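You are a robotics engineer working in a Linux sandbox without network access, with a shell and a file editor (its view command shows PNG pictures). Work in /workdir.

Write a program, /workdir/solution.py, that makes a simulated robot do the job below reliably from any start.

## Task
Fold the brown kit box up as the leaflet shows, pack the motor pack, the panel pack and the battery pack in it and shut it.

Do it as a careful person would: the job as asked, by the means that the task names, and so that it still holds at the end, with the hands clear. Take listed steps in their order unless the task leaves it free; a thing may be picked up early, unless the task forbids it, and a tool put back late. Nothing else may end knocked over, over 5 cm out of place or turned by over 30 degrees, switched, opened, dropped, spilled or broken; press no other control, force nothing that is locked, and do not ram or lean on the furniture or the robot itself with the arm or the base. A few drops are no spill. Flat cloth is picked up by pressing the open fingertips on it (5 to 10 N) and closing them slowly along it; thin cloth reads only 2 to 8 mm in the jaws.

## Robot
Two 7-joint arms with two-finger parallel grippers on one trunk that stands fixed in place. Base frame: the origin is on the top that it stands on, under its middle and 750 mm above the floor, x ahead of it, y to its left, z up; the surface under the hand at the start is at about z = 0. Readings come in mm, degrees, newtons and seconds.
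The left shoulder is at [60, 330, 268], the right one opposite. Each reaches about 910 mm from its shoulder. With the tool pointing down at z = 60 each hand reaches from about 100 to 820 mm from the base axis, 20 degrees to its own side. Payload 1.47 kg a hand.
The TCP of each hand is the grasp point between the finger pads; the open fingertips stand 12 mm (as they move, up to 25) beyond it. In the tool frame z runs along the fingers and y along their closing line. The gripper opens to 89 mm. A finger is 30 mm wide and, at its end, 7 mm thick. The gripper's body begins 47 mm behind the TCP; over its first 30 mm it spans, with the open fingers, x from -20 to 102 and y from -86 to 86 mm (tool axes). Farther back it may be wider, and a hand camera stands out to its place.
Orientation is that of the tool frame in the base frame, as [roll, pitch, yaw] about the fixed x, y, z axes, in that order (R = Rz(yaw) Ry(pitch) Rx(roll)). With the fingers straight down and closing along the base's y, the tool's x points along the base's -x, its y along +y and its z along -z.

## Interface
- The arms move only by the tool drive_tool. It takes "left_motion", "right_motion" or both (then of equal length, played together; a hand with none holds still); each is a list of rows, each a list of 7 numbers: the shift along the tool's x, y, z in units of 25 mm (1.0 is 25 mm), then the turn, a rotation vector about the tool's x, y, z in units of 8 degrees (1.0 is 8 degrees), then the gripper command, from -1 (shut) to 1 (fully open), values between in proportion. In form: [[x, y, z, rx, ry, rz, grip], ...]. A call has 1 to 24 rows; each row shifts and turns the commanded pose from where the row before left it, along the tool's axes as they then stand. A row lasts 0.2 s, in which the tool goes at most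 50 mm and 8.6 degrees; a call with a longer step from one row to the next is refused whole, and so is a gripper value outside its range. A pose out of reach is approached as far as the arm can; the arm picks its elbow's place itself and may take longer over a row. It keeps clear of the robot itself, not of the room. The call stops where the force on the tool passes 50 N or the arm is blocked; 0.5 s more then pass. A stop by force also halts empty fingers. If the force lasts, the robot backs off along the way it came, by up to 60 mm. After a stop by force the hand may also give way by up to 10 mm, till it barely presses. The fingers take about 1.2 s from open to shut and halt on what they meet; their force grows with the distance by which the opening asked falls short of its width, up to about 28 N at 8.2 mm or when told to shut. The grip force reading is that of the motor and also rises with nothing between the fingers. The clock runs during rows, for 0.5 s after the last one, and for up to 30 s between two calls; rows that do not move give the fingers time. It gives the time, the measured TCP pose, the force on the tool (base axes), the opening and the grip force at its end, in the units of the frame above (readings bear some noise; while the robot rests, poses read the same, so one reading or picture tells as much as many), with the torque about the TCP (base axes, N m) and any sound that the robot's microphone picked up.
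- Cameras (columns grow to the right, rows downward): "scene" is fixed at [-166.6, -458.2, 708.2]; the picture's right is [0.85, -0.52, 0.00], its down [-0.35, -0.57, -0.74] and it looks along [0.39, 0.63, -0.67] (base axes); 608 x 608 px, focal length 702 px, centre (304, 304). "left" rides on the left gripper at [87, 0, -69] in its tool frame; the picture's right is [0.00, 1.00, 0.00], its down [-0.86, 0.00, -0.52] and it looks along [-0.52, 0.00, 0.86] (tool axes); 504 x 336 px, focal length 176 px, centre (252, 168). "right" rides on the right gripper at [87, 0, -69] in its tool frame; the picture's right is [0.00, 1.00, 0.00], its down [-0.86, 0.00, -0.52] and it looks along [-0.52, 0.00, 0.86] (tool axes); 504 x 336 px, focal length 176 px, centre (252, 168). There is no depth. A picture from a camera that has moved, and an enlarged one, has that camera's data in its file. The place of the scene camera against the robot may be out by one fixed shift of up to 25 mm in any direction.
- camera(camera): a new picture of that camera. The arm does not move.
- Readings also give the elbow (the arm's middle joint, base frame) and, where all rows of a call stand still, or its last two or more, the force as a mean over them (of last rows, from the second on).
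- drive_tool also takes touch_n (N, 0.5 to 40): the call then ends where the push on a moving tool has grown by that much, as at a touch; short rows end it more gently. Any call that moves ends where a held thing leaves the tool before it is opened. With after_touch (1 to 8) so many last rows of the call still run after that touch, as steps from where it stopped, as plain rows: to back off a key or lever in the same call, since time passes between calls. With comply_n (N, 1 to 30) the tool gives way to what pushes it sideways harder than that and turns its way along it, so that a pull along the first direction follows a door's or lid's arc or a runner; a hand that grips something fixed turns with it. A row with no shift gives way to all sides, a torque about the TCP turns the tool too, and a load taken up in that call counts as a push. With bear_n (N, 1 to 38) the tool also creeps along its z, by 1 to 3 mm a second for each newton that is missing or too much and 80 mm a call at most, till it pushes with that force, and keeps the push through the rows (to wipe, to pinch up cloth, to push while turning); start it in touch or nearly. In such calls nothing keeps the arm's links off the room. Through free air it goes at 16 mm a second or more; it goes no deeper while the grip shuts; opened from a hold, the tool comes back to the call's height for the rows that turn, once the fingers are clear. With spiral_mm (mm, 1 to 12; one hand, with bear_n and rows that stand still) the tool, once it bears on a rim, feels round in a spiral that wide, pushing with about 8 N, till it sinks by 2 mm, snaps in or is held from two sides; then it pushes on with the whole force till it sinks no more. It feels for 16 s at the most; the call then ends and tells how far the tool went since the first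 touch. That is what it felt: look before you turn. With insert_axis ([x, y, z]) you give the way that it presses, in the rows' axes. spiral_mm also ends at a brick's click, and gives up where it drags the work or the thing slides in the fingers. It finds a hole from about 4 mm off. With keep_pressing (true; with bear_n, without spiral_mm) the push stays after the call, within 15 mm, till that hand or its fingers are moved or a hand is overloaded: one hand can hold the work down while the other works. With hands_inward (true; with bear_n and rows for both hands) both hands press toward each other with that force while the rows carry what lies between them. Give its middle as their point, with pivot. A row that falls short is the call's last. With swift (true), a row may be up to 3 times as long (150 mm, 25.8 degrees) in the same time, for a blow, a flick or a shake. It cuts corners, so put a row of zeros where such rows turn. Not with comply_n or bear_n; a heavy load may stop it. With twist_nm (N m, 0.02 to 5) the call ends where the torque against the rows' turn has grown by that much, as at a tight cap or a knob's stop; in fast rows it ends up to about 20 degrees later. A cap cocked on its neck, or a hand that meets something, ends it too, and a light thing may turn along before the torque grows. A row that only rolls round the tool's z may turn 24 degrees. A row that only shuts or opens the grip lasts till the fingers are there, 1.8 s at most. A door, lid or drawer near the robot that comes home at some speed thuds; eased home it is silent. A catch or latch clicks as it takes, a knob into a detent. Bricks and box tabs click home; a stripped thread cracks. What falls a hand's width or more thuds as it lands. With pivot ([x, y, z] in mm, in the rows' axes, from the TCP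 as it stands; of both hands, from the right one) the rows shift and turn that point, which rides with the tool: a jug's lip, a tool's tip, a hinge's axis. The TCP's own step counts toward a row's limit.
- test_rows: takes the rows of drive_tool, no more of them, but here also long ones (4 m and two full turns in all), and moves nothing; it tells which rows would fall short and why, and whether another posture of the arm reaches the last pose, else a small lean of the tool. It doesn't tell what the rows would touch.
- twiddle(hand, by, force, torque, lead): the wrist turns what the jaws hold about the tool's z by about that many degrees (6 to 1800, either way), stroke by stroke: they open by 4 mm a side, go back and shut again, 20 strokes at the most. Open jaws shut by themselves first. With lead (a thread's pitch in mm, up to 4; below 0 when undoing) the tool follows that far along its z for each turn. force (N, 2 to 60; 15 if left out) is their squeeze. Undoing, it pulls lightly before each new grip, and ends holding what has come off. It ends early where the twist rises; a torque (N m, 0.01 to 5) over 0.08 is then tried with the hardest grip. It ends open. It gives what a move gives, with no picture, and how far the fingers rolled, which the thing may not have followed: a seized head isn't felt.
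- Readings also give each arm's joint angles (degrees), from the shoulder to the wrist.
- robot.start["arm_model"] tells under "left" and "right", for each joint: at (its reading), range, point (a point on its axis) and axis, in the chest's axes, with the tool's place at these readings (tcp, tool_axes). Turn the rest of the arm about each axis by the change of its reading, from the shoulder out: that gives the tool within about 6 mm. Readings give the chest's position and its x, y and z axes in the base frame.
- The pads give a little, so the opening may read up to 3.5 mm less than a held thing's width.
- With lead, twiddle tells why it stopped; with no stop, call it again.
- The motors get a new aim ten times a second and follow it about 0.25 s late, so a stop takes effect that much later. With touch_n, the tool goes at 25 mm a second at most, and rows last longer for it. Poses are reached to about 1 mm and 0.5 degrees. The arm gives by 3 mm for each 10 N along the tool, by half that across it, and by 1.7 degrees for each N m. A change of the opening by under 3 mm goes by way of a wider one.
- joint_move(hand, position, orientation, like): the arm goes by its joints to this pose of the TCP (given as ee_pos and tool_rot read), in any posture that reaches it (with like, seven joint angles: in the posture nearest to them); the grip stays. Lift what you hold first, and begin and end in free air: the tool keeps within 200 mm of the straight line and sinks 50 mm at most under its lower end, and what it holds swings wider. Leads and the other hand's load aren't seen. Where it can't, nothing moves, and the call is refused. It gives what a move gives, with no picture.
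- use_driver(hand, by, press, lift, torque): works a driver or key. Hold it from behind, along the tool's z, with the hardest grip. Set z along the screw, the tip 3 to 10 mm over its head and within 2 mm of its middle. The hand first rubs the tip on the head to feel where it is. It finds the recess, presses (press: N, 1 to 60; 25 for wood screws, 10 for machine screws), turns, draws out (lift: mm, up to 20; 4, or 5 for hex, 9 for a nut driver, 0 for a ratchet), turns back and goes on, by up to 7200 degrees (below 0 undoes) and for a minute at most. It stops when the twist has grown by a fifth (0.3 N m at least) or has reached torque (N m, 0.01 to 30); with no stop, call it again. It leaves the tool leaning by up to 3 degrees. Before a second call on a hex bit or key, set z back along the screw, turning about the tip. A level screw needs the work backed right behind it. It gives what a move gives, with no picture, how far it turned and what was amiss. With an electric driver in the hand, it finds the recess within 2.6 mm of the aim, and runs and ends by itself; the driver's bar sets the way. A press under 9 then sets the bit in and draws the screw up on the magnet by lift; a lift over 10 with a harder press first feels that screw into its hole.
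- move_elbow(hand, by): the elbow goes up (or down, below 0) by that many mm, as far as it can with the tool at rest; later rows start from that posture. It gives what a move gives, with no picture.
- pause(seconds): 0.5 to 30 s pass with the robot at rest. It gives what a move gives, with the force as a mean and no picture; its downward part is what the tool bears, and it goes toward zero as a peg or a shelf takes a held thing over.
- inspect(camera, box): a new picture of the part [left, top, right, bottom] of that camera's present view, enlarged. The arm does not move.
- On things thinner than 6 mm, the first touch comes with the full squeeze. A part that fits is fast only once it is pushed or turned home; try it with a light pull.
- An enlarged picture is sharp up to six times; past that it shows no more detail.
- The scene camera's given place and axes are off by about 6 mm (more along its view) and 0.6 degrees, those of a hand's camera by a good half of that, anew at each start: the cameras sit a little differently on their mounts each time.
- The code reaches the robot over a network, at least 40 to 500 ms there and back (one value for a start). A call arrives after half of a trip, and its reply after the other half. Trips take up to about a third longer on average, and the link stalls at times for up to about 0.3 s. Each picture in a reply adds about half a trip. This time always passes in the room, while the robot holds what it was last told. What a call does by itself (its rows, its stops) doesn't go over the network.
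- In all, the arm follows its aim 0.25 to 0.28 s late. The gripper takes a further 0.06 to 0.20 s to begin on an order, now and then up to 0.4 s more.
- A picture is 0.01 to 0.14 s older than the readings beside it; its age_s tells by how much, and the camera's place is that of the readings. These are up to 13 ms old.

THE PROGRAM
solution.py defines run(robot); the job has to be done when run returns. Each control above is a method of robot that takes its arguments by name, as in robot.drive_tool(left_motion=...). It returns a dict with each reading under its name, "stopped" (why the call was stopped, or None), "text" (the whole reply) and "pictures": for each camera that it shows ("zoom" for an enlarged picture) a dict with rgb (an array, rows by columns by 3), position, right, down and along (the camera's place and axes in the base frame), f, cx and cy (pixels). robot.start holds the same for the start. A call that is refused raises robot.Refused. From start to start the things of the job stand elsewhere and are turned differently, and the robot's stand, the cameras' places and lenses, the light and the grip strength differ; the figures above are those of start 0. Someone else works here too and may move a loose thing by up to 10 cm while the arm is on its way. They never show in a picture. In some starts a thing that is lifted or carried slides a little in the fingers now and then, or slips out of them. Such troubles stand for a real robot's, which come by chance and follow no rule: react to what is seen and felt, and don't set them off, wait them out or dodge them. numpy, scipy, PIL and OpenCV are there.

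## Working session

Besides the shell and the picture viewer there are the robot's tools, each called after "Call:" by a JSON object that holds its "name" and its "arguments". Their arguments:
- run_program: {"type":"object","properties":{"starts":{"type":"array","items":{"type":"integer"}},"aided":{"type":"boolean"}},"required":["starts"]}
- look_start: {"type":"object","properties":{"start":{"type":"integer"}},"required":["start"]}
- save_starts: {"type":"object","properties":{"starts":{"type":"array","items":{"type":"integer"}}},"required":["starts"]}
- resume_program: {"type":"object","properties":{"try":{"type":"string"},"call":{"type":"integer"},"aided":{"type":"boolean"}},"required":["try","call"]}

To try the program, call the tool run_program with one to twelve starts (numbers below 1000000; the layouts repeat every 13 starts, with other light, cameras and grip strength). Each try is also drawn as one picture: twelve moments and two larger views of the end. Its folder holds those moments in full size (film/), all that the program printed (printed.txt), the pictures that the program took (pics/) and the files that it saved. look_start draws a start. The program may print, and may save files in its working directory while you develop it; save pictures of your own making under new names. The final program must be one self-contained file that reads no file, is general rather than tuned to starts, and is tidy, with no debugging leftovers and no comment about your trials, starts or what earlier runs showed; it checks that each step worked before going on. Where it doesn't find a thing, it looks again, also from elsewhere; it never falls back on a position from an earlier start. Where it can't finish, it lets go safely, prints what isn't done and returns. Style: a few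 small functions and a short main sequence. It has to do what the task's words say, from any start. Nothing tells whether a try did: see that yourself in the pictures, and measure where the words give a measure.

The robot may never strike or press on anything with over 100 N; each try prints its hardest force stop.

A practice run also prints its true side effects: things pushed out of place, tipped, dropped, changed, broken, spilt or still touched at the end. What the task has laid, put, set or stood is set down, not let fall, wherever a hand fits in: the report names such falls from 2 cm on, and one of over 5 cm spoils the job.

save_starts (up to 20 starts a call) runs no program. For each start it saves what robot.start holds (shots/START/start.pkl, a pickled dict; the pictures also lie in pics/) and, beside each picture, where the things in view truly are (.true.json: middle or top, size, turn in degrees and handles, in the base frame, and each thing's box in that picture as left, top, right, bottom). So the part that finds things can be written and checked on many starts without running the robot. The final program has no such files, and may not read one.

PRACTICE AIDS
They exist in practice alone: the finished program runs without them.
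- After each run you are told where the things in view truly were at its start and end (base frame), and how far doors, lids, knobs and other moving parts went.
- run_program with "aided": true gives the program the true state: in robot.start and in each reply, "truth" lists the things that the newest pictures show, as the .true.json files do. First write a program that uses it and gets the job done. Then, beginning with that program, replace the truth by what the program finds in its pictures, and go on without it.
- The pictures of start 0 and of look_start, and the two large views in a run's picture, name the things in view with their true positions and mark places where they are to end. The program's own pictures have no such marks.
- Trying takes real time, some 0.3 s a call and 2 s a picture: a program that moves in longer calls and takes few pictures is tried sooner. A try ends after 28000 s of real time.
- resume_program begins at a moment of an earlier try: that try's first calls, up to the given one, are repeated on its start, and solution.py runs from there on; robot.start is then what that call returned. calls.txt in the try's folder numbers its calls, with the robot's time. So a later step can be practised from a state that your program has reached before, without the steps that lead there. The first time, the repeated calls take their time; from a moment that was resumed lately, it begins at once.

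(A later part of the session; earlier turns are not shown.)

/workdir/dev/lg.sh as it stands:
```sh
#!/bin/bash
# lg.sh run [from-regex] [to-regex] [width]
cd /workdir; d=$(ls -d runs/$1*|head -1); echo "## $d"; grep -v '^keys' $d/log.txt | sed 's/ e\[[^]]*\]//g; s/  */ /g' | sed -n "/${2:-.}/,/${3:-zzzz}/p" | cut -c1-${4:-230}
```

Call:
{"name": "run_program", "arguments": {"starts": [26,27,28,29,30,32,33,34,35,36], "aided": true}}

```text
start 26: the program ran to its end; ended at 1176 s after 667 calls; force stops 2, the hardest at 50 N; side effects: none; picture: runs/061_start26/film.png
truly, at the start (base frame, mm): brown kit box middle [163.0, 152.0, 2.0], turned 0.0 degrees; motor pack middle [318.0, -121.0, 22.0], turned 127.0 degrees; brown kit box inside top [163.0, 154.0, 3.0], turned 0.0 degrees; panel pack middle [252.0, -162.0, 17.0], turned 118.0 degrees; battery pack middle [186.0, -204.0, 18.0], turned 130.0 degrees; box leaflet middle [420.0, 187.0, 133.0], turned -88.0 degrees; pack board middle [252.0, -162.0, 4.0], turned 122.0 degrees; brown kit box right side middle [284.0, 153.0, 2.0], turned to 0.0 degrees (shut 90.0, open 0.0); brown kit box right back ear middle [283.0, 248.0, 2.0], turned to 0.0 degrees (shut 90.0, open 0.0); brown kit box right front ear middle [284.0, 56.0, 2.0], turned to -0.0 degrees (shut 90.0, open 0.0); brown kit box right lid wing middle [272.0, 342.0, 2.0], turned to 0.0 degrees (shut 90.0, open 0.0); brown kit box inner wall middle [164.0, 2.0, 2.0], turned to 0.0 degrees (shut 90.0, open 0.0); brown kit box wall top middle [164.0, 29.0, 2.0], turned to -0.0 degrees (shut 90.0, open 0.0); brown kit box front wall middle [164.0, 56.0, 2.0], turned to -0.0 degrees (shut 90.0, open 0.0)
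truly, at the end (base frame, mm): brown kit box middle [187.0, 41.0, 2.0], turned 0.0 degrees; motor pack middle [145.0, 19.0, 17.0], turned 1.0 degrees; brown kit box inside top [187.0, 43.0, 3.0], turned 0.0 degrees; panel pack middle [222.0, 32.0, 12.0], turned 10.0 degrees; battery pack middle [149.0, 71.0, 13.0], turned -1.0 degrees; brown kit box lid flap middle [187.0, 203.0, 150.0], turned to 67.7 degrees (shut 90.0, open 0.0); brown kit box lid middle [187.0, 187.0, 76.0], turned to 47.0 degrees (shut 90.0, open 0.0); brown kit box left lid wing middle [96.0, 172.0, 86.0], turned to 93.8 degrees (shut 90.0, open 0.0); brown kit box right lid wing middle [280.0, 172.0, 86.0], turned to 87.5 degrees (shut 90.0, open 0.0); brown kit box wall top middle [187.0, -28.0, 50.0], turned to 86.9 degrees (shut 90.0, open 0.0); brown kit box left back ear middle [117.0, 109.0, 26.0], turned to 90.0 degrees (shut 90.0, open 0.0); brown kit box right back ear middle [257.0, 109.0, 26.0], turned to 90.1 degrees (shut 90.0, open 0.0); brown kit box inner wall middle [187.0, -24.0, 26.0], turned to 92.2 degrees (shut 90.0, open 0.0); brown kit box front wall middle [187.0, -31.0, 26.0], turned to 89.4 degrees (shut 90.0, open 0.0); brown kit box left side middle [90.0, 41.0, 26.0], turned to 89.1 degrees (shut 90.0, open 0.0); brown kit box right side middle [284.0, 41.0, 26.0], turned to 89.9 degrees (shut 90.0, open 0.0)
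truly, parts that move: brown kit box right side turns from 90 (shut) to 0 (open) degrees: 0 at the start, 0 to 146.3 on the way, 89.9 at the end; brown kit box right back ear turns from 90 (shut) to 0 (open) degrees: 0 at the start, -24.6 to 172 on the way, 90.1 at the end; brown kit box right front ear turns from 90 (shut) to 0 (open) degrees: -0 at the start, -24.7 to 146.8 on the way, 89.6 at the end; brown kit box right lid wing turns from 90 (shut) to 0 (open) degrees: 0 at the start, 0 to 172 on the way, 87.5 at the end; brown kit box inner wall turns from 90 (shut) to 0 (open) degrees: 0 at the start, 0 to 109 on the way, 92.2 at the end; brown kit box wall top turns from 90 (shut) to 0 (open) degrees: -0 at the start, -0 to 87.3 on the way, 86.9 at the end; brown kit box front wall turns from 90 (shut) to 0 (open) degrees: -0 at the start, -0.2 to 90.6 on the way, 89.4 at the end; brown kit box lid turns from 90 (shut) to 0 (open) degrees: 0 at the start, -2.1 to 88.8 on the way, 47 at the end
pack_box: stopped in row 15 (right hand): the held thing left the tool; the commanded pose is now the measured one
carry: stopped in row 2 (left hand): the force on the tool passed its limit at 50 N (the readings are from after the stop); the commanded pose is now the measured one
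carry: stopped in row 2 (left hand): the force on the tool passed its limit at 50 N (the readings are from after the stop); the commanded pose is now the measured one
carry: the box has been moved
carry: the box has been moved
carry: the box has been moved
carry: the box has been moved
carry: the box has been moved
Stopped: the box does not slide to its place. Not done: shut lid

start 27: the program ran to its end; ended at 938 s after 607 calls; force stops 1, the hardest at 50 N; side effects: none; picture: runs/061_start27/film.png
truly, at the start (base frame, mm): brown kit box middle [180.0, 150.0, 2.0], turned -16.0 degrees; motor pack middle [270.0, -349.0, 22.0], turned 22.0 degrees; brown kit box inside top [180.0, 152.0, 3.0], turned -16.0 degrees; panel pack middle [247.0, -274.0, 17.0], turned 13.0 degrees; battery pack middle [223.0, -200.0, 18.0], turned 25.0 degrees; box leaflet middle [515.0, -29.0, 133.0], turned -108.0 degrees; pack board middle [247.0, -274.0, 4.0], turned 17.0 degrees; brown kit box right side middle [296.0, 117.0, 2.0], turned to 0.0 degrees (shut 90.0, open 0.0); brown kit box right front ear middle [268.0, 23.0, 2.0], turned to -0.0 degrees (shut 90.0, open 0.0); brown kit box right back ear middle [322.0, 208.0, 2.0], turned to 0.0 degrees (shut 90.0, open 0.0); brown kit box front wall middle [153.0, 58.0, 2.0], turned to -0.0 degrees (shut 90.0, open 0.0); brown kit box right lid wing middle [339.0, 301.0, 2.0], turned to 0.0 degrees (shut 90.0, open 0.0); brown kit box wall top middle [145.0, 32.0, 2.0], turned to -0.0 degrees (shut 90.0, open 0.0); brown kit box back wall middle [207.0, 242.0, 2.0], turned to -0.0 degrees (shut 90.0, open 0.0); brown kit box inner wall middle [138.0, 6.0, 2.0], turned to 0.0 degrees (shut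 90.0, open 0.0); brown kit box lid middle [232.0, 329.0, 2.0], turned to 0.0 degrees (shut 90.0, open 0.0)
truly, at the end (base frame, mm): brown kit box middle [172.0, -5.0, 2.0], turned -17.0 degrees; motor pack middle [128.0, -14.0, 17.0], turned -16.0 degrees; brown kit box inside top [172.0, -3.0, 3.0], turned -17.0 degrees; panel pack middle [211.0, -16.0, 12.0], turned -16.0 degrees; battery pack middle [140.0, 34.0, 13.0], turned -17.0 degrees; brown kit box lid flap middle [213.0, 128.0, 167.0], turned to 67.0 degrees (shut 90.0, open 0.0); brown kit box lid middle [211.0, 122.0, 91.0], turned to 38.4 degrees (shut 90.0, open 0.0); brown kit box left lid wing middle [119.0, 134.0, 100.0], turned to 93.2 degrees (shut 90.0, open 0.0); brown kit box right lid wing middle [293.0, 80.0, 100.0], turned to 92.3 degrees (shut 90.0, open 0.0); brown kit box left back ear middle [124.0, 80.0, 26.0], turned to 93.6 degrees (shut 90.0, open 0.0); brown kit box back wall middle [199.0, 83.0, 15.0], turned to 33.2 degrees (shut 90.0, open 0.0); brown kit box right back ear middle [258.0, 40.0, 26.0], turned to 91.2 degrees (shut 90.0, open 0.0); brown kit box wall top middle [151.0, -70.0, 50.0], turned to 83.0 degrees (shut 90.0, open 0.0); brown kit box left side middle [79.0, 24.0, 26.0], turned to 88.9 degrees (shut 90.0, open 0.0); brown kit box inner wall middle [153.0, -66.0, 27.0], turned to 96.1 degrees (shut 90.0, open 0.0); brown kit box right side middle [264.0, -33.0, 26.0], turned to 89.6 degrees (shut 90.0, open 0.0)
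truly, parts that move: brown kit box right side turns from 90 (shut) to 0 (open) degrees: 0 at the start, 0 to 145.9 on the way, 89.6 at the end; brown kit box right front ear turns from 90 (shut) to 0 (open) degrees: -0 at the start, -23.8 to 147.5 on the way, 89.6 at the end; brown kit box right back ear turns from 90 (shut) to 0 (open) degrees: 0 at the start, -23.8 to 172 on the way, 91.2 at the end; brown kit box front wall turns from 90 (shut) to 0 (open) degrees: -0 at the start, -0.3 to 90.7 on the way, 89.4 at the end; brown kit box right lid wing turns from 90 (shut) to 0 (open) degrees: 0 at the start, 0 to 172 on the way, 92.3 at the end; brown kit box wall top turns from 90 (shut) to 0 (open) degrees: -0 at the start, -1.7 to 83.9 on the way, 83 at the end; brown kit box back wall turns from 90 (shut) to 0 (open) degrees: -0 at the start, -1 to 90.6 on the way, 33.2 at the end; brown kit box inner wall turns from 90 (shut) to 0 (open) degrees: 0 at the start, 0 to 126.7 on the way, 96.1 at the end
carry: stopped in row 2 (left hand): the force on the tool passed its limit at 50 N (the readings are from after the stop); the commanded pose is now the measured one
carry: the box has been moved
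carry: the box has been moved
carry: the box has been moved
carry: the box has been moved
carry: the box has been moved
Stopped: the box does not slide to its place. Not done: shut lid

start 28: the program ran to its end; ended at 1138 s after 713 calls; force stops 0; side effects: none; picture: runs/061_start28/film.png
truly, at the start (base frame, mm): brown kit box middle [164.0, -141.0, 2.0], turned -12.0 degrees; motor pack middle [84.0, -575.0, 22.0], turned -52.0 degrees; brown kit box inside top [164.0, -139.0, 3.0], turned -12.0 degrees; panel pack middle [149.0, -532.0, 17.0], turned -61.0 degrees; battery pack middle [215.0, -490.0, 18.0], turned -49.0 degrees; box leaflet middle [462.0, -191.0, 133.0], turned -106.0 degrees; brown kit box right lid wing middle [309.0, 23.0, 2.0], turned to 0.0 degrees (shut 90.0, open 0.0); brown kit box right back ear middle [301.0, -71.0, 2.0], turned to 0.0 degrees (shut 90.0, open 0.0); pack board middle [149.0, -532.0, 4.0], turned -57.0 degrees; brown kit box right side middle [282.0, -165.0, 2.0], turned to 0.0 degrees (shut 90.0, open 0.0); yellow t-shirt middle [101.0, -1023.0, 36.0]; brown kit box lid middle [201.0, 42.0, 2.0], turned to 0.0 degrees (shut 90.0, open 0.0); brown kit box lid flap middle [218.0, 126.0, 2.0], turned to 0.0 degrees (shut 90.0, open 0.0); brown kit box back wall middle [183.0, -47.0, 2.0], turned to -0.0 degrees (shut 90.0, open 0.0); brown kit box right front ear middle [262.0, -260.0, 2.0], turned to -0.0 degrees (shut 90.0, open 0.0); blue tray middle [195.0, -1035.0, 20.0], turned -90.0 degrees
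truly, at the end (base frame, mm): brown kit box middle [187.0, 40.0, 2.0], turned 0.0 degrees; motor pack middle [149.0, 11.0, 17.0], turned 9.0 degrees; brown kit box inside top [187.0, 42.0, 3.0], turned 0.0 degrees; panel pack middle [220.0, 31.0, 12.0], turned 2.0 degrees; battery pack middle [145.0, 51.0, 13.0], turned 16.0 degrees; brown kit box lid flap middle [187.0, 164.0, 153.0], turned to 69.4 degrees (shut 90.0, open 0.0); brown kit box lid middle [187.0, 169.0, 78.0], turned to 67.5 degrees (shut 90.0, open 0.0); brown kit box right lid wing middle [278.0, 152.0, 84.0], turned to 96.0 degrees (shut 90.0, open 0.0); brown kit box left lid wing middle [96.0, 153.0, 84.0], turned to 92.5 degrees (shut 90.0, open 0.0); brown kit box wall top middle [187.0, -29.0, 50.0], turned to 87.0 degrees (shut 90.0, open 0.0); brown kit box right back ear middle [257.0, 102.0, 26.0], turned to 101.7 degrees (shut 90.0, open 0.0); brown kit box inner wall middle [187.0, -25.0, 26.0], turned to 92.1 degrees (shut 90.0, open 0.0); brown kit box left back ear middle [101.0, 84.0, 26.0], turned to 156.8 degrees (shut 90.0, open 0.0); brown kit box front wall middle [187.0, -32.0, 26.0], turned to 89.4 degrees (shut 90.0, open 0.0); brown kit box right side middle [283.0, 39.0, 26.0], turned to 89.8 degrees (shut 90.0, open 0.0); brown kit box left side middle [90.0, 40.0, 26.0], turned to 89.0 degrees (shut 90.0, open 0.0)
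truly, parts that move: brown kit box right lid wing turns from 90 (shut) to 0 (open) degrees: 0 at the start, 0 to 172 on the way, 96 at the end; brown kit box right back ear turns from 90 (shut) to 0 (open) degrees: 0 at the start, -23.7 to 172 on the way, 101.7 at the end; brown kit box right side turns from 90 (shut) to 0 (open) degrees: 0 at the start, 0 to 145.9 on the way, 89.8 at the end; brown kit box lid turns from 90 (shut) to 0 (open) degrees: 0 at the start, -1.4 to 123.7 on the way, 67.5 at the end; brown kit box lid flap turns from 90 (shut) to 0 (open) degrees: 0 at the start, 0 to 135.2 on the way, 69.4 at the end; brown kit box back wall turns from 90 (shut) to 0 (open) degrees: -0 at the start, -0.5 to 90.6 on the way, 12.9 at the end; brown kit box right front ear turns from 90 (shut) to 0 (open) degrees: -0 at the start, -23.8 to 147.7 on the way, 89.6 at the end; brown kit box inner wall turns from 90 (shut) to 0 (open) degrees: 0 at the start, 0 to 109.3 on the way, 92.1 at the end
roll_wall: the box has been moved
carry: the box has been moved
carry: the box has been moved
carry: the box has been moved
carry: the box has been moved
carry: the box has been moved
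Stopped: the box does not slide to its place. Not done: shut lid

start 29: the program ran to its end; ended at 955 s after 564 calls; force stops 0; side effects: none; picture: runs/061_start29/film.png
truly, at the start (base frame, mm): brown kit box middle [174.0, 145.0, 2.0], turned -12.0 degrees; motor pack middle [197.0, -169.0, 22.0], turned -63.0 degrees; brown kit box inside top [175.0, 147.0, 3.0], turned -12.0 degrees; panel pack middle [270.0, -140.0, 17.0], turned -72.0 degrees; battery pack middle [342.0, -111.0, 18.0], turned -60.0 degrees; box leaflet middle [473.0, 210.0, 133.0], turned -81.0 degrees; pack board middle [270.0, -140.0, 4.0], turned -68.0 degrees; brown kit box right back ear middle [312.0, 213.0, 2.0], turned to 0.0 degrees (shut 90.0, open 0.0); brown kit box right side middle [292.0, 120.0, 2.0], turned to 0.0 degrees (shut 90.0, open 0.0); brown kit box right front ear middle [272.0, 25.0, 2.0], turned to -0.0 degrees (shut 90.0, open 0.0); brown kit box right lid wing middle [321.0, 307.0, 2.0], turned to 0.0 degrees (shut 90.0, open 0.0); brown kit box back wall middle [194.0, 239.0, 2.0], turned to -0.0 degrees (shut 90.0, open 0.0); brown kit box lid middle [213.0, 327.0, 2.0], turned to 0.0 degrees (shut 90.0, open 0.0); brown kit box front wall middle [154.0, 51.0, 2.0], turned to -0.0 degrees (shut 90.0, open 0.0); brown kit box inner wall middle [143.0, -2.0, 2.0], turned to 0.0 degrees (shut 90.0, open 0.0); brown kit box wall top middle [148.0, 25.0, 2.0], turned to -0.0 degrees (shut 90.0, open 0.0)
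truly, at the end (base frame, mm): brown kit box middle [189.0, 37.0, 2.0], turned 0.0 degrees; motor pack middle [152.0, 16.0, 17.0], turned -179.0 degrees; brown kit box inside top [189.0, 38.0, 3.0], turned 0.0 degrees; panel pack middle [245.0, 34.0, 12.0], turned 180.0 degrees; battery pack middle [150.0, 65.0, 13.0], turned 180.0 degrees; brown kit box lid flap middle [190.0, 188.0, 161.0], turned to 66.0 degrees (shut 90.0, open 0.0); brown kit box lid middle [190.0, 176.0, 85.0], turned to 39.9 degrees (shut 90.0, open 0.0); brown kit box right lid wing middle [282.0, 160.0, 95.0], turned to 90.8 degrees (shut 90.0, open 0.0); brown kit box left lid wing middle [99.0, 161.0, 95.0], turned to 92.7 degrees (shut 90.0, open 0.0); brown kit box wall top middle [189.0, -32.0, 50.0], turned to 82.0 degrees (shut 90.0, open 0.0); brown kit box right back ear middle [259.0, 102.0, 25.0], turned to 94.9 degrees (shut 90.0, open 0.0); brown kit box left back ear middle [120.0, 104.0, 26.0], turned to 92.0 degrees (shut 90.0, open 0.0); brown kit box inner wall middle [189.0, -28.0, 27.0], turned to 97.1 degrees (shut 90.0, open 0.0); brown kit box back wall middle [190.0, 130.0, 13.0], turned to 27.6 degrees (shut 90.0, open 0.0); brown kit box right side middle [286.0, 36.0, 26.0], turned to 90.6 degrees (shut 90.0, open 0.0); brown kit box front wall middle [189.0, -35.0, 26.0], turned to 89.5 degrees (shut 90.0, open 0.0)
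truly, parts that move: brown kit box right back ear turns from 90 (shut) to 0 (open) degrees: 0 at the start, -23.8 to 172 on the way, 94.9 at the end; brown kit box right side turns from 90 (shut) to 0 (open) degrees: 0 at the start, 0 to 145.9 on the way, 90.6 at the end; brown kit box right front ear turns from 90 (shut) to 0 (open) degrees: -0 at the start, -23.8 to 150.7 on the way, 89.6 at the end; brown kit box right lid wing turns from 90 (shut) to 0 (open) degrees: 0 at the start, 0 to 172 on the way, 90.8 at the end; brown kit box back wall turns from 90 (shut) to 0 (open) degrees: -0 at the start, -0.9 to 90.6 on the way, 27.6 at the end; brown kit box lid turns from 90 (shut) to 0 (open) degrees: 0 at the start, -2.1 to 77.2 on the way, 39.9 at the end; brown kit box front wall turns from 90 (shut) to 0 (open) degrees: -0 at the start, -0.2 to 90.6 on the way, 89.5 at the end; brown kit box inner wall turns from 90 (shut) to 0 (open) degrees: 0 at the start, 0 to 124.8 on the way, 97.1 at the end
carry: the box has been moved
carry: the box has been moved
carry: the box has been moved
carry: the box has been moved
carry: the box has been moved
Stopped: the box does not slide to its place. Not done: shut lid

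start 30: the program ran to its end; ended at 975 s after 613 calls; force stops 2, the hardest at 50 N; side effects: none; picture: runs/061_start30/film.png
truly, at the start (base frame, mm): brown kit box middle [152.0, -148.0, 2.0], turned -22.0 degrees; motor pack middle [215.0, -491.0, 22.0], turned 106.0 degrees; panel pack middle [138.0, -506.0, 17.0], turned 97.0 degrees; battery pack middle [61.0, -521.0, 18.0], turned 109.0 degrees; box leaflet middle [482.0, -149.0, 133.0], turned -84.0 degrees; brown kit box right lid wing middle [325.0, -13.0, 2.0], turned to 0.0 degrees (shut 90.0, open 0.0); brown kit box right back ear middle [300.0, -105.0, 2.0], turned to 0.0 degrees (shut 90.0, open 0.0); yellow t-shirt middle [101.0, -923.0, 36.0]; brown kit box right side middle [264.0, -193.0, 2.0], turned to 0.0 degrees (shut 90.0, open 0.0); brown kit box lid middle [222.0, 25.0, 2.0], turned to 0.0 degrees (shut 90.0, open 0.0); brown kit box back wall middle [188.0, -59.0, 2.0], turned to -0.0 degrees (shut 90.0, open 0.0); brown kit box lid flap middle [254.0, 105.0, 2.0], turned to 0.0 degrees (shut 90.0, open 0.0); pack board middle [138.0, -506.0, 4.0], turned 101.0 degrees; blue tray middle [195.0, -935.0, 20.0], turned -90.0 degrees; brown kit box right front ear middle [228.0, -283.0, 2.0], turned to -0.0 degrees (shut 90.0, open 0.0); brown kit box left lid wing middle [121.0, 69.0, 2.0], turned to 0.0 degrees (shut 90.0, open 0.0)
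truly, at the end (base frame, mm): brown kit box inside top [189.0, 37.0, 3.0], turned -1.0 degrees; brown kit box lid middle [190.0, 42.0, 49.0], turned to 92.7 degrees (shut 90.0, open 0.0); brown kit box wall top middle [189.0, -34.0, 50.0], turned to 83.2 degrees (shut 90.0, open 0.0); brown kit box back wall middle [190.0, 108.0, 26.0], turned to 87.4 degrees (shut 90.0, open 0.0); brown kit box left lid wing middle [98.0, 40.0, 31.0], turned to 91.9 degrees (shut 90.0, open 0.0); brown kit box right lid wing middle [281.0, 38.0, 31.0], turned to 92.5 degrees (shut 90.0, open 0.0); brown kit box inner wall middle [189.0, -30.0, 27.0], turned to 95.9 degrees (shut 90.0, open 0.0); brown kit box left side middle [93.0, 36.0, 26.0], turned to 89.3 degrees (shut 90.0, open 0.0); brown kit box right side middle [286.0, 34.0, 26.0], turned to 90.8 degrees (shut 90.0, open 0.0); brown kit box front wall middle [189.0, -37.0, 26.0], turned to 89.4 degrees (shut 90.0, open 0.0); box leaflet middle [482.0, -149.0, 133.0], turned -84.0 degrees
truly, parts that move: brown kit box right lid wing turns from 90 (shut) to 0 (open) degrees: 0 at the start, 0 to 172 on the way, 92.5 at the end; brown kit box right back ear turns from 90 (shut) to 0 (open) degrees: 0 at the start, -26.5 to 172 on the way, 89.5 at the end; brown kit box right side turns from 90 (shut) to 0 (open) degrees: 0 at the start, 0 to 146.9 on the way, 90.8 at the end; brown kit box lid turns from 90 (shut) to 0 (open) degrees: 0 at the start, -1.3 to 92.7 on the way, 92.7 at the end; brown kit box back wall turns from 90 (shut) to 0 (open) degrees: -0 at the start, -0.2 to 90.5 on the way, 87.4 at the end; brown kit box lid flap turns from 90 (shut) to 0 (open) degrees: 0 at the start, 0 to 131.1 on the way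, 86.9 at the end; brown kit box right front ear turns from 90 (shut) to 0 (open) degrees: -0 at the start, -26.6 to 144.2 on the way, 89.6 at the end; brown kit box left lid wing turns from 90 (shut) to 0 (open) degrees: 0 at the start, 0 to 172 on the way, 91.9 at the end
carry: stopped in row 3 (left hand): the force on the tool passed its limit at 50 N (the readings are from after the stop); the commanded pose is now the measured one
carry: stopped in row 2 (left hand): the force on the tool passed its limit at 50 N (the readings are from after the stop); the commanded pose is now the measured one

start 32: the program ran to its end; ended at 216 s after 134 calls; force stops 0; side effects: none; picture: runs/061_start32/film.png
truly, at the start (base frame, mm): brown kit box middle [120.0, 182.0, 2.0], turned 175.0 degrees; motor pack middle [173.0, 520.0, 22.0], turned 51.0 degrees; brown kit box inside top [120.0, 181.0, 3.0], turned 175.0 degrees; panel pack middle [117.0, 574.0, 17.0], turned 42.0 degrees; battery pack middle [62.0, 629.0, 18.0], turned 54.0 degrees; pack board middle [117.0, 574.0, 4.0], turned 46.0 degrees; yellow t-shirt middle [149.0, 973.0, 36.0]; blue tray middle [55.0, 985.0, 20.0], turned 90.0 degrees; brown kit box left back ear middle [233.0, 78.0, 2.0], turned to 0.0 degrees (shut 90.0, open 0.0); brown kit box left side middle [241.0, 172.0, 2.0], turned to 0.0 degrees (shut 90.0, open 0.0); brown kit box left lid wing middle [215.0, -15.0, 2.0], turned to 0.0 degrees (shut 90.0, open 0.0); brown kit box left front ear middle [248.0, 270.0, 2.0], turned to -0.0 degrees (shut 90.0, open 0.0); brown kit box back wall middle [112.0, 87.0, 2.0], turned to -0.0 degrees (shut 90.0, open 0.0); brown kit box lid middle [105.0, -3.0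, 2.0], turned to 0.0 degrees (shut 90.0, open 0.0)
truly, at the end (base frame, mm): brown kit box middle [113.0, 264.0, 2.0], turned 179.0 degrees; motor pack middle [173.0, 520.0, 22.0], turned 51.0 degrees; brown kit box inside top [113.0, 262.0, 3.0], turned 179.0 degrees; panel pack middle [117.0, 574.0, 17.0], turned 42.0 degrees; battery pack middle [62.0, 629.0, 18.0], turned 54.0 degrees; brown kit box lid middle [110.0, 78.0, 2.0], turned to 0.0 degrees (shut 90.0, open 0.0); brown kit box lid flap middle [109.0, -8.0, 2.0], turned to 0.0 degrees (shut 90.0, open 0.0); brown kit box left lid wing middle [221.0, 73.0, 2.0], turned to 0.3 degrees (shut 90.0, open 0.0); brown kit box back wall middle [112.0, 168.0, 2.0], turned to -0.0 degrees (shut 90.0, open 0.0); brown kit box right lid wing middle [0.0, 76.0, 2.0], turned to 0.3 degrees (shut 90.0, open 0.0); brown kit box left back ear middle [232.0, 167.0, 2.0], turned to 0.1 degrees (shut 90.0, open 0.0); brown kit box right back ear middle [-9.0, 170.0, 2.0], turned to 0.1 degrees (shut 90.0, open 0.0); brown kit box left side middle [234.0, 262.0, 2.0], turned to 0.0 degrees (shut 90.0, open 0.0); brown kit box right side middle [-8.0, 266.0, 2.0], turned to 0.0 degrees (shut 90.0, open 0.0); brown kit box left front ear middle [235.0, 360.0, 2.0], turned to 0.1 degrees (shut 90.0, open 0.0); brown kit box front wall middle [115.0, 360.0, 2.0], turned to 0.0 degrees (shut 90.0, open 0.0)
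truly, parts that move: brown kit box left back ear turns from 90 (shut) to 0 (open) degrees: 0 at the start, 0 to 0.1 on the way, 0.1 at the end; brown kit box left side turns from 90 (shut) to 0 (open) degrees: 0 at the start, 0 to 0 on the way, 0 at the end; brown kit box left lid wing turns from 90 (shut) to 0 (open) degrees: 0 at the start, 0 to 0.3 on the way, 0.3 at the end; brown kit box left front ear turns from 90 (shut) to 0 (open) degrees: -0 at the start, -0 to 0.1 on the way, 0.1 at the end; brown kit box back wall turns from 90 (shut) to 0 (open) degrees: -0 at the start, -0 to -0 on the way, -0 at the end; brown kit box lid turns from 90 (shut) to 0 (open) degrees: 0 at the start, 0 to 0.1 on the way, 0 at the end; brown kit box inner wall turns from 90 (shut) to 0 (open) degrees: 0 at the start, 0 to 0 on the way, 0 at the end; brown kit box wall top turns from 90 (shut) to 0 (open) degrees: -0 at the start, -0 to -0 on the way, 0 at the end
far_side: the box has been moved
far_side: the box has been moved
far_side: the box has been moved
far_side: the box has been moved
Stopped: far_side did not work. Not done: far side, near side, front wall, roll wall, back ears, clear the way, near wing, far wing, fold flap, back wall, pack box, shut lid

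start 33: the program ran to its end; ended at 862 s after 562 calls; force stops 0; side effects: none; picture: runs/061_start33/film.png
truly, at the start (base frame, mm): brown kit box middle [70.0, -152.0, 2.0], turned -177.0 degrees; motor pack middle [216.0, 192.0, 22.0], turned 105.0 degrees; brown kit box inside top [70.0, -153.0, 3.0], turned -177.0 degrees; panel pack middle [139.0, 178.0, 17.0], turned 96.0 degrees; battery pack middle [62.0, 164.0, 18.0], turned 108.0 degrees; pack board middle [139.0, 178.0, 4.0], turned 100.0 degrees; brown kit box left front ear middle [185.0, -47.0, 2.0], turned to -0.0 degrees (shut 90.0, open 0.0)
truly, at the end (base frame, mm): brown kit box middle [187.0, -41.0, 2.0], turned 180.0 degrees; motor pack middle [147.0, -16.0, 17.0], turned 179.0 degrees; brown kit box inside top [187.0, -42.0, 3.0], turned 180.0 degrees; panel pack middle [220.0, -38.0, 12.0], turned 176.0 degrees; battery pack middle [147.0, -68.0, 13.0], turned -180.0 degrees; brown kit box lid flap middle [187.0, -192.0, 160.0], turned to 64.8 degrees (shut 90.0, open 0.0); brown kit box lid middle [187.0, -180.0, 84.0], turned to 42.1 degrees (shut 90.0, open 0.0); brown kit box right lid wing middle [95.0, -165.0, 94.0], turned to 92.0 degrees (shut 90.0, open 0.0); brown kit box left lid wing middle [277.0, -165.0, 94.0], turned to 95.9 degrees (shut 90.0, open 0.0); brown kit box wall top middle [187.0, 28.0, 50.0], turned to 88.7 degrees (shut 90.0, open 0.0); brown kit box right back ear middle [117.0, -109.0, 26.0], turned to 90.0 degrees (shut 90.0, open 0.0); brown kit box left back ear middle [256.0, -109.0, 26.0], turned to 90.0 degrees (shut 90.0, open 0.0); brown kit box inner wall middle [187.0, 24.0, 26.0], turned to 90.4 degrees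 (shut 90.0, open 0.0); brown kit box front wall middle [187.0, 31.0, 26.0], turned to 89.4 degrees (shut 90.0, open 0.0); brown kit box right side middle [90.0, -41.0, 26.0], turned to 89.2 degrees (shut 90.0, open 0.0); brown kit box left side middle [283.0, -41.0, 26.0], turned to 89.8 degrees (shut 90.0, open 0.0)
truly, parts that move: brown kit box left front ear turns from 90 (shut) to 0 (open) degrees: -0 at the start, -24.1 to 148.8 on the way, 89.6 at the end; brown kit box left lid wing turns from 90 (shut) to 0 (open) degrees: 0 at the start, 0 to 172 on the way, 95.9 at the end; brown kit box left back ear turns from 90 (shut) to 0 (open) degrees: 0 at the start, -24 to 172 on the way, 90 at the end; brown kit box lid turns from 90 (shut) to 0 (open) degrees: 0 at the start, -1.3 to 80.2 on the way, 42.1 at the end; brown kit box left side turns from 90 (shut) to 0 (open) degrees: 0 at the start, 0 to 146 on the way, 89.8 at the end; brown kit box lid flap turns from 90 (shut) to 0 (open) degrees: 0 at the start, 0 to 128 on the way, 64.8 at the end; brown kit box back wall turns from 90 (shut) to 0 (open) degrees: -0 at the start, -0.2 to 90.5 on the way, 26 at the end; brown kit box front wall turns from 90 (shut) to 0 (open) degrees: -0 at the start, -0.2 to 90.6 on the way, 89.4 at the end
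carry: the box has been moved
carry: the box has been moved
carry: the box has been moved
carry: the box has been moved
carry: the box has been moved
Stopped: the box does not slide to its place. Not done: shut lid

start 34: the program ran to its end; ended at 1096 s after 662 calls; force stops 1, the hardest at 50 N; side effects: none; picture: runs/061_start34/film.png
truly, at the start (base frame, mm): brown kit box middle [151.0, -144.0, 2.0], turned -176.0 degrees; motor pack middle [200.0, 269.0, 22.0], turned -178.0 degrees; brown kit box inside top [151.0, -146.0, 3.0], turned -176.0 degrees; panel pack middle [195.0, 191.0, 17.0], turned 173.0 degrees; battery pack middle [191.0, 114.0, 18.0], turned -175.0 degrees; brown kit box left side middle [271.0, -137.0, 2.0], turned to 0.0 degrees (shut 90.0, open 0.0); brown kit box left back ear middle [277.0, -232.0, 2.0], turned to 0.0 degrees (shut 90.0, open 0.0); brown kit box left front ear middle [265.0, -40.0, 2.0], turned to -0.0 degrees (shut 90.0, open 0.0); brown kit box left lid wing middle [273.0, -326.0, 2.0], turned to 0.0 degrees (shut 90.0, open 0.0); pack board middle [195.0, 191.0, 4.0], turned 177.0 degrees; brown kit box back wall middle [157.0, -240.0, 2.0], turned to -0.0 degrees (shut 90.0, open 0.0); brown kit box front wall middle [145.0, -49.0, 2.0], turned to -0.0 degrees (shut 90.0, open 0.0); brown kit box wall top middle [143.0, -21.0, 2.0], turned to -0.0 degrees (shut 90.0, open 0.0); brown kit box lid middle [162.0, -330.0, 2.0], turned to 0.0 degrees (shut 90.0, open 0.0); brown kit box inner wall middle [142.0, 5.0, 2.0], turned to 0.0 degrees (shut 90.0, open 0.0)
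truly, at the end (base frame, mm): brown kit box middle [188.0, -39.0, 2.0], turned 180.0 degrees; motor pack middle [149.0, -10.0, 17.0], turned 180.0 degrees; brown kit box inside top [188.0, -41.0, 3.0], turned 180.0 degrees; panel pack middle [220.0, -39.0, 12.0], turned 179.0 degrees; battery pack middle [150.0, -67.0, 13.0], turned 176.0 degrees; brown kit box lid flap middle [187.0, -205.0, 151.0], turned to 58.5 degrees (shut 90.0, open 0.0); brown kit box lid middle [187.0, -187.0, 75.0], turned to 47.3 degrees (shut 90.0, open 0.0); brown kit box left lid wing middle [279.0, -172.0, 86.0], turned to 90.3 degrees (shut 90.0, open 0.0); brown kit box right lid wing middle [96.0, -171.0, 86.0], turned to 92.2 degrees (shut 90.0, open 0.0); brown kit box wall top middle [188.0, 29.0, 50.0], turned to 82.2 degrees (shut 90.0, open 0.0); brown kit box left back ear middle [257.0, -108.0, 26.0], turned to 90.0 degrees (shut 90.0, open 0.0); brown kit box right back ear middle [118.0, -107.0, 26.0], turned to 90.0 degrees (shut 90.0, open 0.0); brown kit box inner wall middle [188.0, 25.0, 27.0], turned to 96.9 degrees (shut 90.0, open 0.0); brown kit box left side middle [285.0, -40.0, 26.0], turned to 89.8 degrees (shut 90.0, open 0.0); brown kit box front wall middle [188.0, 32.0, 26.0], turned to 89.5 degrees (shut 90.0, open 0.0); brown kit box right side middle [91.0, -39.0, 26.0], turned to 89.2 degrees (shut 90.0, open 0.0)
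truly, parts that move: brown kit box left side turns from 90 (shut) to 0 (open) degrees: 0 at the start, 0 to 146.8 on the way, 89.8 at the end; brown kit box left back ear turns from 90 (shut) to 0 (open) degrees: 0 at the start, -26.2 to 172 on the way, 90 at the end; brown kit box left front ear turns from 90 (shut) to 0 (open) degrees: -0 at the start, -26.2 to 151.2 on the way, 89.6 at the end; brown kit box left lid wing turns from 90 (shut) to 0 (open) degrees: 0 at the start, 0 to 172 on the way, 90.3 at the end; brown kit box back wall turns from 90 (shut) to 0 (open) degrees: -0 at the start, -1.2 to 90.6 on the way, 16.5 at the end; brown kit box front wall turns from 90 (shut) to 0 (open) degrees: -0 at the start, -0.2 to 90.7 on the way, 89.5 at the end; brown kit box wall top turns from 90 (shut) to 0 (open) degrees: -0 at the start, -0 to 83.2 on the way, 82.2 at the end; brown kit box lid turns from 90 (shut) to 0 (open) degrees: 0 at the start, -0.6 to 90.9 on the way, 47.3 at the end
carry: stopped in row 3 (right hand): the force on the tool passed its limit at 50 N (the readings are from after the stop); the commanded pose is now the measured one
carry: the box has been moved
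carry: the box has been moved
carry: the box has been moved
carry: the box has been moved
carry: the box has been moved
Stopped: the box does not slide to its place. Not done: shut lid

start 35: the program ran to its end; ended at 1066 s after 554 calls; force stops 0; side effects: none; picture: runs/061_start35/film.png
truly, at the start (base frame, mm): brown kit box middle [195.0, -161.0, 2.0], turned 161.0 degrees; motor pack middle [211.0, 194.0, 22.0], turned 94.0 degrees; brown kit box inside top [195.0, -163.0, 3.0], turned 161.0 degrees; panel pack middle [133.0, 195.0, 17.0], turned 85.0 degrees; battery pack middle [55.0, 197.0, 18.0], turned 97.0 degrees; brown kit box left front ear middle [341.0, -107.0, 2.0], turned to -0.0 degrees (shut 90.0, open 0.0); brown kit box left side middle [310.0, -200.0, 2.0], turned to 0.0 degrees (shut 90.0, open 0.0); brown kit box front wall middle [226.0, -70.0, 2.0], turned to -0.0 degrees (shut 90.0, open 0.0); brown kit box wall top middle [234.0, -44.0, 2.0], turned to -0.0 degrees (shut 90.0, open 0.0); brown kit box left back ear middle [279.0, -290.0, 2.0], turned to 0.0 degrees (shut 90.0, open 0.0); brown kit box inner wall middle [243.0, -19.0, 2.0], turned to 0.0 degrees (shut 90.0, open 0.0); brown kit box back wall middle [165.0, -252.0, 2.0], turned to -0.0 degrees (shut 90.0, open 0.0); brown kit box left lid wing middle [240.0, -376.0, 2.0], turned to 0.0 degrees (shut 90.0, open 0.0); brown kit box right side middle [81.0, -123.0, 2.0], turned to 0.0 degrees (shut 90.0, open 0.0); pack board middle [133.0, 195.0, 4.0], turned 89.0 degrees; brown kit box lid middle [136.0, -338.0, 2.0], turned to 0.0 degrees (shut 90.0, open 0.0)
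truly, at the end (base frame, mm): brown kit box middle [190.0, -35.0, 2.0], turned -180.0 degrees; motor pack middle [153.0, -9.0, 17.0], turned 179.0 degrees; brown kit box inside top [190.0, -37.0, 3.0], turned -180.0 degrees; panel pack middle [241.0, -34.0, 12.0], turned -179.0 degrees; battery pack middle [153.0, -63.0, 13.0], turned 180.0 degrees; brown kit box lid flap middle [190.0, -187.0, 161.0], turned to 66.6 degrees (shut 90.0, open 0.0); brown kit box lid middle [190.0, -175.0, 86.0], turned to 38.6 degrees (shut 90.0, open 0.0); brown kit box left lid wing middle [281.0, -159.0, 96.0], turned to 92.5 degrees (shut 90.0, open 0.0); brown kit box right lid wing middle [100.0, -160.0, 96.0], turned to 94.5 degrees (shut 90.0, open 0.0); brown kit box wall top middle [189.0, 33.0, 50.0], turned to 87.7 degrees (shut 90.0, open 0.0); brown kit box left back ear middle [259.0, -102.0, 25.0], turned to 91.4 degrees (shut 90.0, open 0.0); brown kit box right back ear middle [120.0, -104.0, 26.0], turned to 90.0 degrees (shut 90.0, open 0.0); brown kit box inner wall middle [189.0, 30.0, 26.0], turned to 91.4 degrees (shut 90.0, open 0.0); brown kit box back wall middle [190.0, -128.0, 13.0], turned to 28.6 degrees (shut 90.0, open 0.0); brown kit box left side middle [286.0, -35.0, 26.0], turned to 90.2 degrees (shut 90.0, open 0.0); brown kit box right side middle [93.0, -36.0, 26.0], turned to 89.3 degrees (shut 90.0, open 0.0)
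truly, parts that move: brown kit box left front ear turns from 90 (shut) to 0 (open) degrees: -0 at the start, -25 to 149.1 on the way, 89.6 at the end; brown kit box left side turns from 90 (shut) to 0 (open) degrees: 0 at the start, 0 to 146 on the way, 90.2 at the end; brown kit box front wall turns from 90 (shut) to 0 (open) degrees: -0 at the start, -0.2 to 90.6 on the way, 89.4 at the end; brown kit box wall top turns from 90 (shut) to 0 (open) degrees: -0 at the start, -0 to 88.2 on the way, 87.7 at the end; brown kit box left back ear turns from 90 (shut) to 0 (open) degrees: 0 at the start, -24.9 to 172 on the way, 91.4 at the end; brown kit box inner wall turns from 90 (shut) to 0 (open) degrees: 0 at the start, 0 to 109.4 on the way, 91.4 at the end; brown kit box back wall turns from 90 (shut) to 0 (open) degrees: -0 at the start, -0.3 to 90.6 on the way, 28.6 at the end; brown kit box left lid wing turns from 90 (shut) to 0 (open) degrees: 0 at the start, 0 to 172 on the way, 92.5 at the end
carry: the box has been moved
carry: the box has been moved
carry: the box has been moved
carry: the box has been moved
carry: the box has been moved
Stopped: the box does not slide to its place. Not done: shut lid

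start 36: the program ran to its end; ended at 896 s after 480 calls; force stops 0; side effects: none; picture: runs/061_start36/film.png
truly, at the start (base frame, mm): brown kit box middle [73.0, -180.0, 2.0], turned -172.0 degrees; motor pack middle [155.0, 72.0, 22.0], turned -1.0 degrees; brown kit box inside top [73.0, -182.0, 3.0], turned -172.0 degrees; panel pack middle [163.0, 150.0, 17.0], turned -10.0 degrees; battery pack middle [171.0, 228.0, 18.0], turned 2.0 degrees; brown kit box left back ear middle [206.0, -257.0, 2.0], turned to 0.0 degrees (shut 90.0, open 0.0); brown kit box left lid wing middle [209.0, -352.0, 2.0], turned to 0.0 degrees (shut 90.0, open 0.0); brown kit box left side middle [192.0, -163.0, 2.0], turned to 0.0 degrees (shut 90.0, open 0.0); pack board middle [163.0, 150.0, 4.0], turned -6.0 degrees; brown kit box left front ear middle [178.0, -66.0, 2.0], turned to -0.0 degrees (shut 90.0, open 0.0); brown kit box back wall middle [87.0, -275.0, 2.0], turned to -0.0 degrees (shut 90.0, open 0.0); brown kit box lid middle [100.0, -365.0, 2.0], turned to 0.0 degrees (shut 90.0, open 0.0)
truly, at the end (base frame, mm): brown kit box middle [173.0, 25.0, 10.0], turned -176.0 degrees; motor pack middle [233.0, 350.0, 14.0], turned 0.0 degrees; brown kit box inside top [173.0, 23.0, 11.0], turned -176.0 degrees; panel pack middle [163.0, 151.0, 17.0], turned -9.0 degrees; battery pack middle [171.0, 229.0, 18.0], turned 3.0 degrees; brown kit box lid flap middle [187.0, -200.0, 97.0], turned to 69.6 degrees (shut 90.0, open 0.0); brown kit box right lid wing middle [93.0, -148.0, 57.0], turned to 94.9 degrees (shut 90.0, open 0.0); brown kit box lid middle [184.0, -149.0, 41.0], turned to 31.3 degrees (shut 90.0, open 0.0); brown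 kit box left lid wing middle [274.0, -136.0, 57.0], turned to 95.9 degrees (shut 90.0, open 0.0); brown kit box right back ear middle [108.0, -49.0, 26.0], turned to 92.3 degrees (shut 90.0, open 0.0); brown kit box left back ear middle [246.0, -40.0, 25.0], turned to 93.3 degrees (shut 90.0, open 0.0); brown kit box wall top middle [169.0, 87.0, 66.0], turned to 86.7 degrees (shut 90.0, open 0.0); brown kit box back wall middle [179.0, -70.0, 3.0], turned to 9.2 degrees (shut 90.0, open 0.0); brown kit box right side middle [77.0, 16.0, 34.0], turned to 89.5 degrees (shut 90.0, open 0.0); brown kit box left side middle [269.0, 28.0, 34.0], turned to 91.1 degrees (shut 90.0, open 0.0); brown kit box inner wall middle [169.0, 86.0, 42.0], turned to 92.4 degrees (shut 90.0, open 0.0)
truly, parts that move: brown kit box left back ear turns from 90 (shut) to 0 (open) degrees: 0 at the start, -23.3 to 172 on the way, 93.3 at the end; brown kit box left lid wing turns from 90 (shut) to 0 (open) degrees: 0 at the start, 0 to 172 on the way, 95.9 at the end; brown kit box left side turns from 90 (shut) to 0 (open) degrees: 0 at the start, 0 to 145.9 on the way, 91.1 at the end; brown kit box left front ear turns from 90 (shut) to 0 (open) degrees: -0 at the start, -23.4 to 150.2 on the way, 89.6 at the end; brown kit box back wall turns from 90 (shut) to 0 (open) degrees: -0 at the start, -2.1 to 13.9 on the way, 9.2 at the end; brown kit box lid turns from 90 (shut) to 0 (open) degrees: 0 at the start, -0.2 to 76.3 on the way, 31.3 at the end; brown kit box lid flap turns from 90 (shut) to 0 (open) degrees: 0 at the start, 0 to 130.2 on the way, 69.6 at the end; brown kit box front wall turns from 90 (shut) to 0 (open) degrees: -0 at the start, -0.1 to 90.6 on the way, 89.4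 at the end
clear_the_way: a pose was out of reach
back_wall: the jaws missed the card
Stopped: back_wall did not work. Not done: back wall, pack box, shut lid
```

```bash
cd /workdir; dev/lg.sh 061_start33 'pack_box done' 'zzz' 200 | head -24;  dev/lg.sh 061_start29 'pack_box done' 'zzz' 200 | head -18
```

```text
## runs/061_start33
==== pack_box done, calls 459
state 686s bw=33 fbe=91 ffe=90 fs=90 fwg=96 flap=65 fw=89 iw=90 nbe=90 nfe=90 ns=89 nwg=93 wt=89 box[-1 1 2] 0
bring [-2.7 0.7 0. ] -0.242269236773609
 see look True err[ 0.7 -0.1] 0.1 moved [0. 0.6] 
hold 697s F[ 42.6 -78.1 73.1] F[-1 0 10] o0 j[ 103 -21 -51 170 18 5 -147] box[0 1 2] 1
behind 699s N[ 52.4 290.6 96.6] F[0 1 0] o80 j[ 44 -55 -51 169 -39 72 32] flap=72 box[0 1 2] 1
upright 704s N[ 52. 121.7 164.2] F[ 0 1 -1] o80 F[ 42.4 -79.1 72.7] F[ 0 -2 8] o0 bw=88 flap=65 lid=7 box[0 1 2] 1
over 707s N[52.4 54.1 87.7] F[1 2 4] o83 j[ 81 -36 -54 174 -8 20 37] F[ 42.4 -79.7 72.3] F[ 0 -4 8] o0 j[ 103 -21 -51 170 18 5 -148] bw=90 flap=61 lid=42 box[0 1 2] 1
F gone 708s N[51.4 53.9 86.8] F[1 1 3] o82 j[ 81 -36 -54 174 -8 20 37] F[ 47.5 -114.2 99.9] F[0 0 0] o0 j[ 76 -30 -34 172 6 19 -141] flap=53 box[-1 -5 2] -2
braced 710s N[52. 53.9 73.7] F[0 2 1] o68 j[ 86 -35 -63 176 -6 13 30] lid=61 box[ -2 -10 1] -4
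flap in 712s N[53.6 54.1 75.4] F[1 1 6] o71 j[ 86 -36 -63 176 -6 13 30] F[ 45. -69.7 98.9] F[ 1 -2 -1] o0 j[ 89 -22 -36 167 13 15 -140] bw=80 flap=105 box[ -3 -11 2] -5
163 713s N[53. 50. 74.4] F[1 2 4] o71 F[ 46.1 -72.3 84.8] F[-1 -1 -1] o0 flap=98 box[ -3 -11 2] -5
168 714s N[53.3 47.9 73.1] F[-1 1 5] o72 F[ 45.6 -76.4 80.6] F[ 0 -1 -1] o0 flap=93 box[ -3 -11 2] -5
F off 716s N[53. 48.2 71.8] F[1 2 3] o70 F[ 45.7 -121.3 109.3] F[0 0 1] o0 bw=90 flap=65 box[ -3 -11 2] -5
home 716s N[52.5 44.3 67. ] F[0 0 3] o70 j[ 88 -19 -45 164 -6 29 49] lid=79 box[ -3 -11 2] -5
 see look_round True err[1.1 5.1] 0.4 BIGERR moved [ -9.3 -34.2] bw=55/48 lid=31/37 flap=73/65
AGAIN shut_lid
state 726s bw=48 fbe=90 ffe=90 fs=90 fwg=95 flap=65 fw=89 iw=90 lid=37 nbe=90 nfe=90 ns=89 nwg=92 wt=89 box[-1 -5 2] 0
bring [-2.8 34.9 0. ] -15.448860813991274
 see look True err[2.2 1.2] 0.3 moved [ 1.1 -3.9] 
pinched 739s N[99.1 23. 41.7] F[-1 -1 4] o3 j[ 165 -22 -112 142 -36 35 -23] bw=13 fwg=100 lid=80 box[ 2 -2 2] 0
carried 741s N[97.6 21.4 41.5] F[ 0 -2 7] o3 j[137 -13 -92 153 -28 29 -20] box[ 1 -3 2] -0
 see look_round True err[ 0.2 30. ] 3.9 BIGERR moved [ 3.2 28. ] 
## runs/061_start29
==== pack_box done, calls 460
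state 761s bw=32 fbe=95 ffe=90 fs=90 fwg=95 flap=66 fw=90 iw=97 nbe=92 nfe=90 ns=89 nwg=94 wt=82 box[-1 0 2] 0
bring [-4. 6.8 0. ] -1.6257623494726658
 see look True err[1.2 1. ] -0.3 moved [-0. 0.7] 
hold 774s F[ 41.4 -79.1 73.9] F[-1 -1 12] o0 j[ 106 -25 -64 170 -11 6 -131] box[ 0 -1 2] 0
behind 777s N[ 52.2 290.7 96.8] F[ 0 -1 0] o80 j[ 34 -51 -41 172 -30 68 26] box[ 0 -1 2] 0
upright 782s N[ 52.5 121.9 163.3] F[0 1 0] o80 F[ 41.5 -79.1 73.9] F[-1 0 10] o0 lid=7 box[0 0 2] 0
over 786s N[52.8 52.4 88.1] F[1 1 4] o83 j[ 77 -32 -41 174 13 19 26] F[ 41.6 -79.7 73.8] F[ 0 -3 11] o0 j[ 106 -25 -64 170 -11 6 -131] bw=91 flap=63 lid=40 box[0 0 2] 0
F gone 787s N[51.8 52.7 87.2] F[1 1 2] o82 j[ 77 -32 -41 174 13 19 26] F[ 46.7 -114.4 100.7] F[0 0 0] o0 j[ 85 -36 -51 172 -18 21 -128] flap=54 lid=43 box[-1 -5 2] -2
braced 789s N[51.6 52.5 76. ] F[0 1 2] o68 j[ 84 -32 -51 176 17 12 19] lid=56 box[ -3 -13 2] -6
flap in 791s N[52.8 52. 77.6] F[2 2 6] o71 j[ 84 -32 -50 176 16 12 19] F[ 46.1 -69.8 99.3] F[ 0 -2 0] o0 j[ 99 -27 -55 166 -12 16 -126] bw=77 flap=95 box[ -3 -16 2] -7
163 792s N[52.3 49.4 75.4] F[0 1 6] o71 F[ 46.8 -73.1 85.3] F[-2 -6 5] o0 lid=60 box[ -3 -16 2] -7
168 794s N[52.3 48.4 72.4] F[0 1 5] o71 F[ 46.6 -76.3 81.9] F[-2 -4 6] o0 bw=80 box[ -3 -16 2] -7
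F off 796s N[52.1 49. 71.4] F[1 0 3] o69 F[ 46.3 -122.1 109.7] F[0 0 0] o0 bw=91 flap=66 box[ -3 -16 2] -7
home 797s N[52.3 45.1 68.1] F[0 0 4] o69 j[ 75 -16 -29 164 7 29 43] lid=75 box[ -3 -16 2] -7
 see look_round True err[-0.1 16.9] 0.3 BIGERR moved [-2.5 -5.1] bw=47/49 lid=44/36 flap=59/66
AGAIN shut_lid
```

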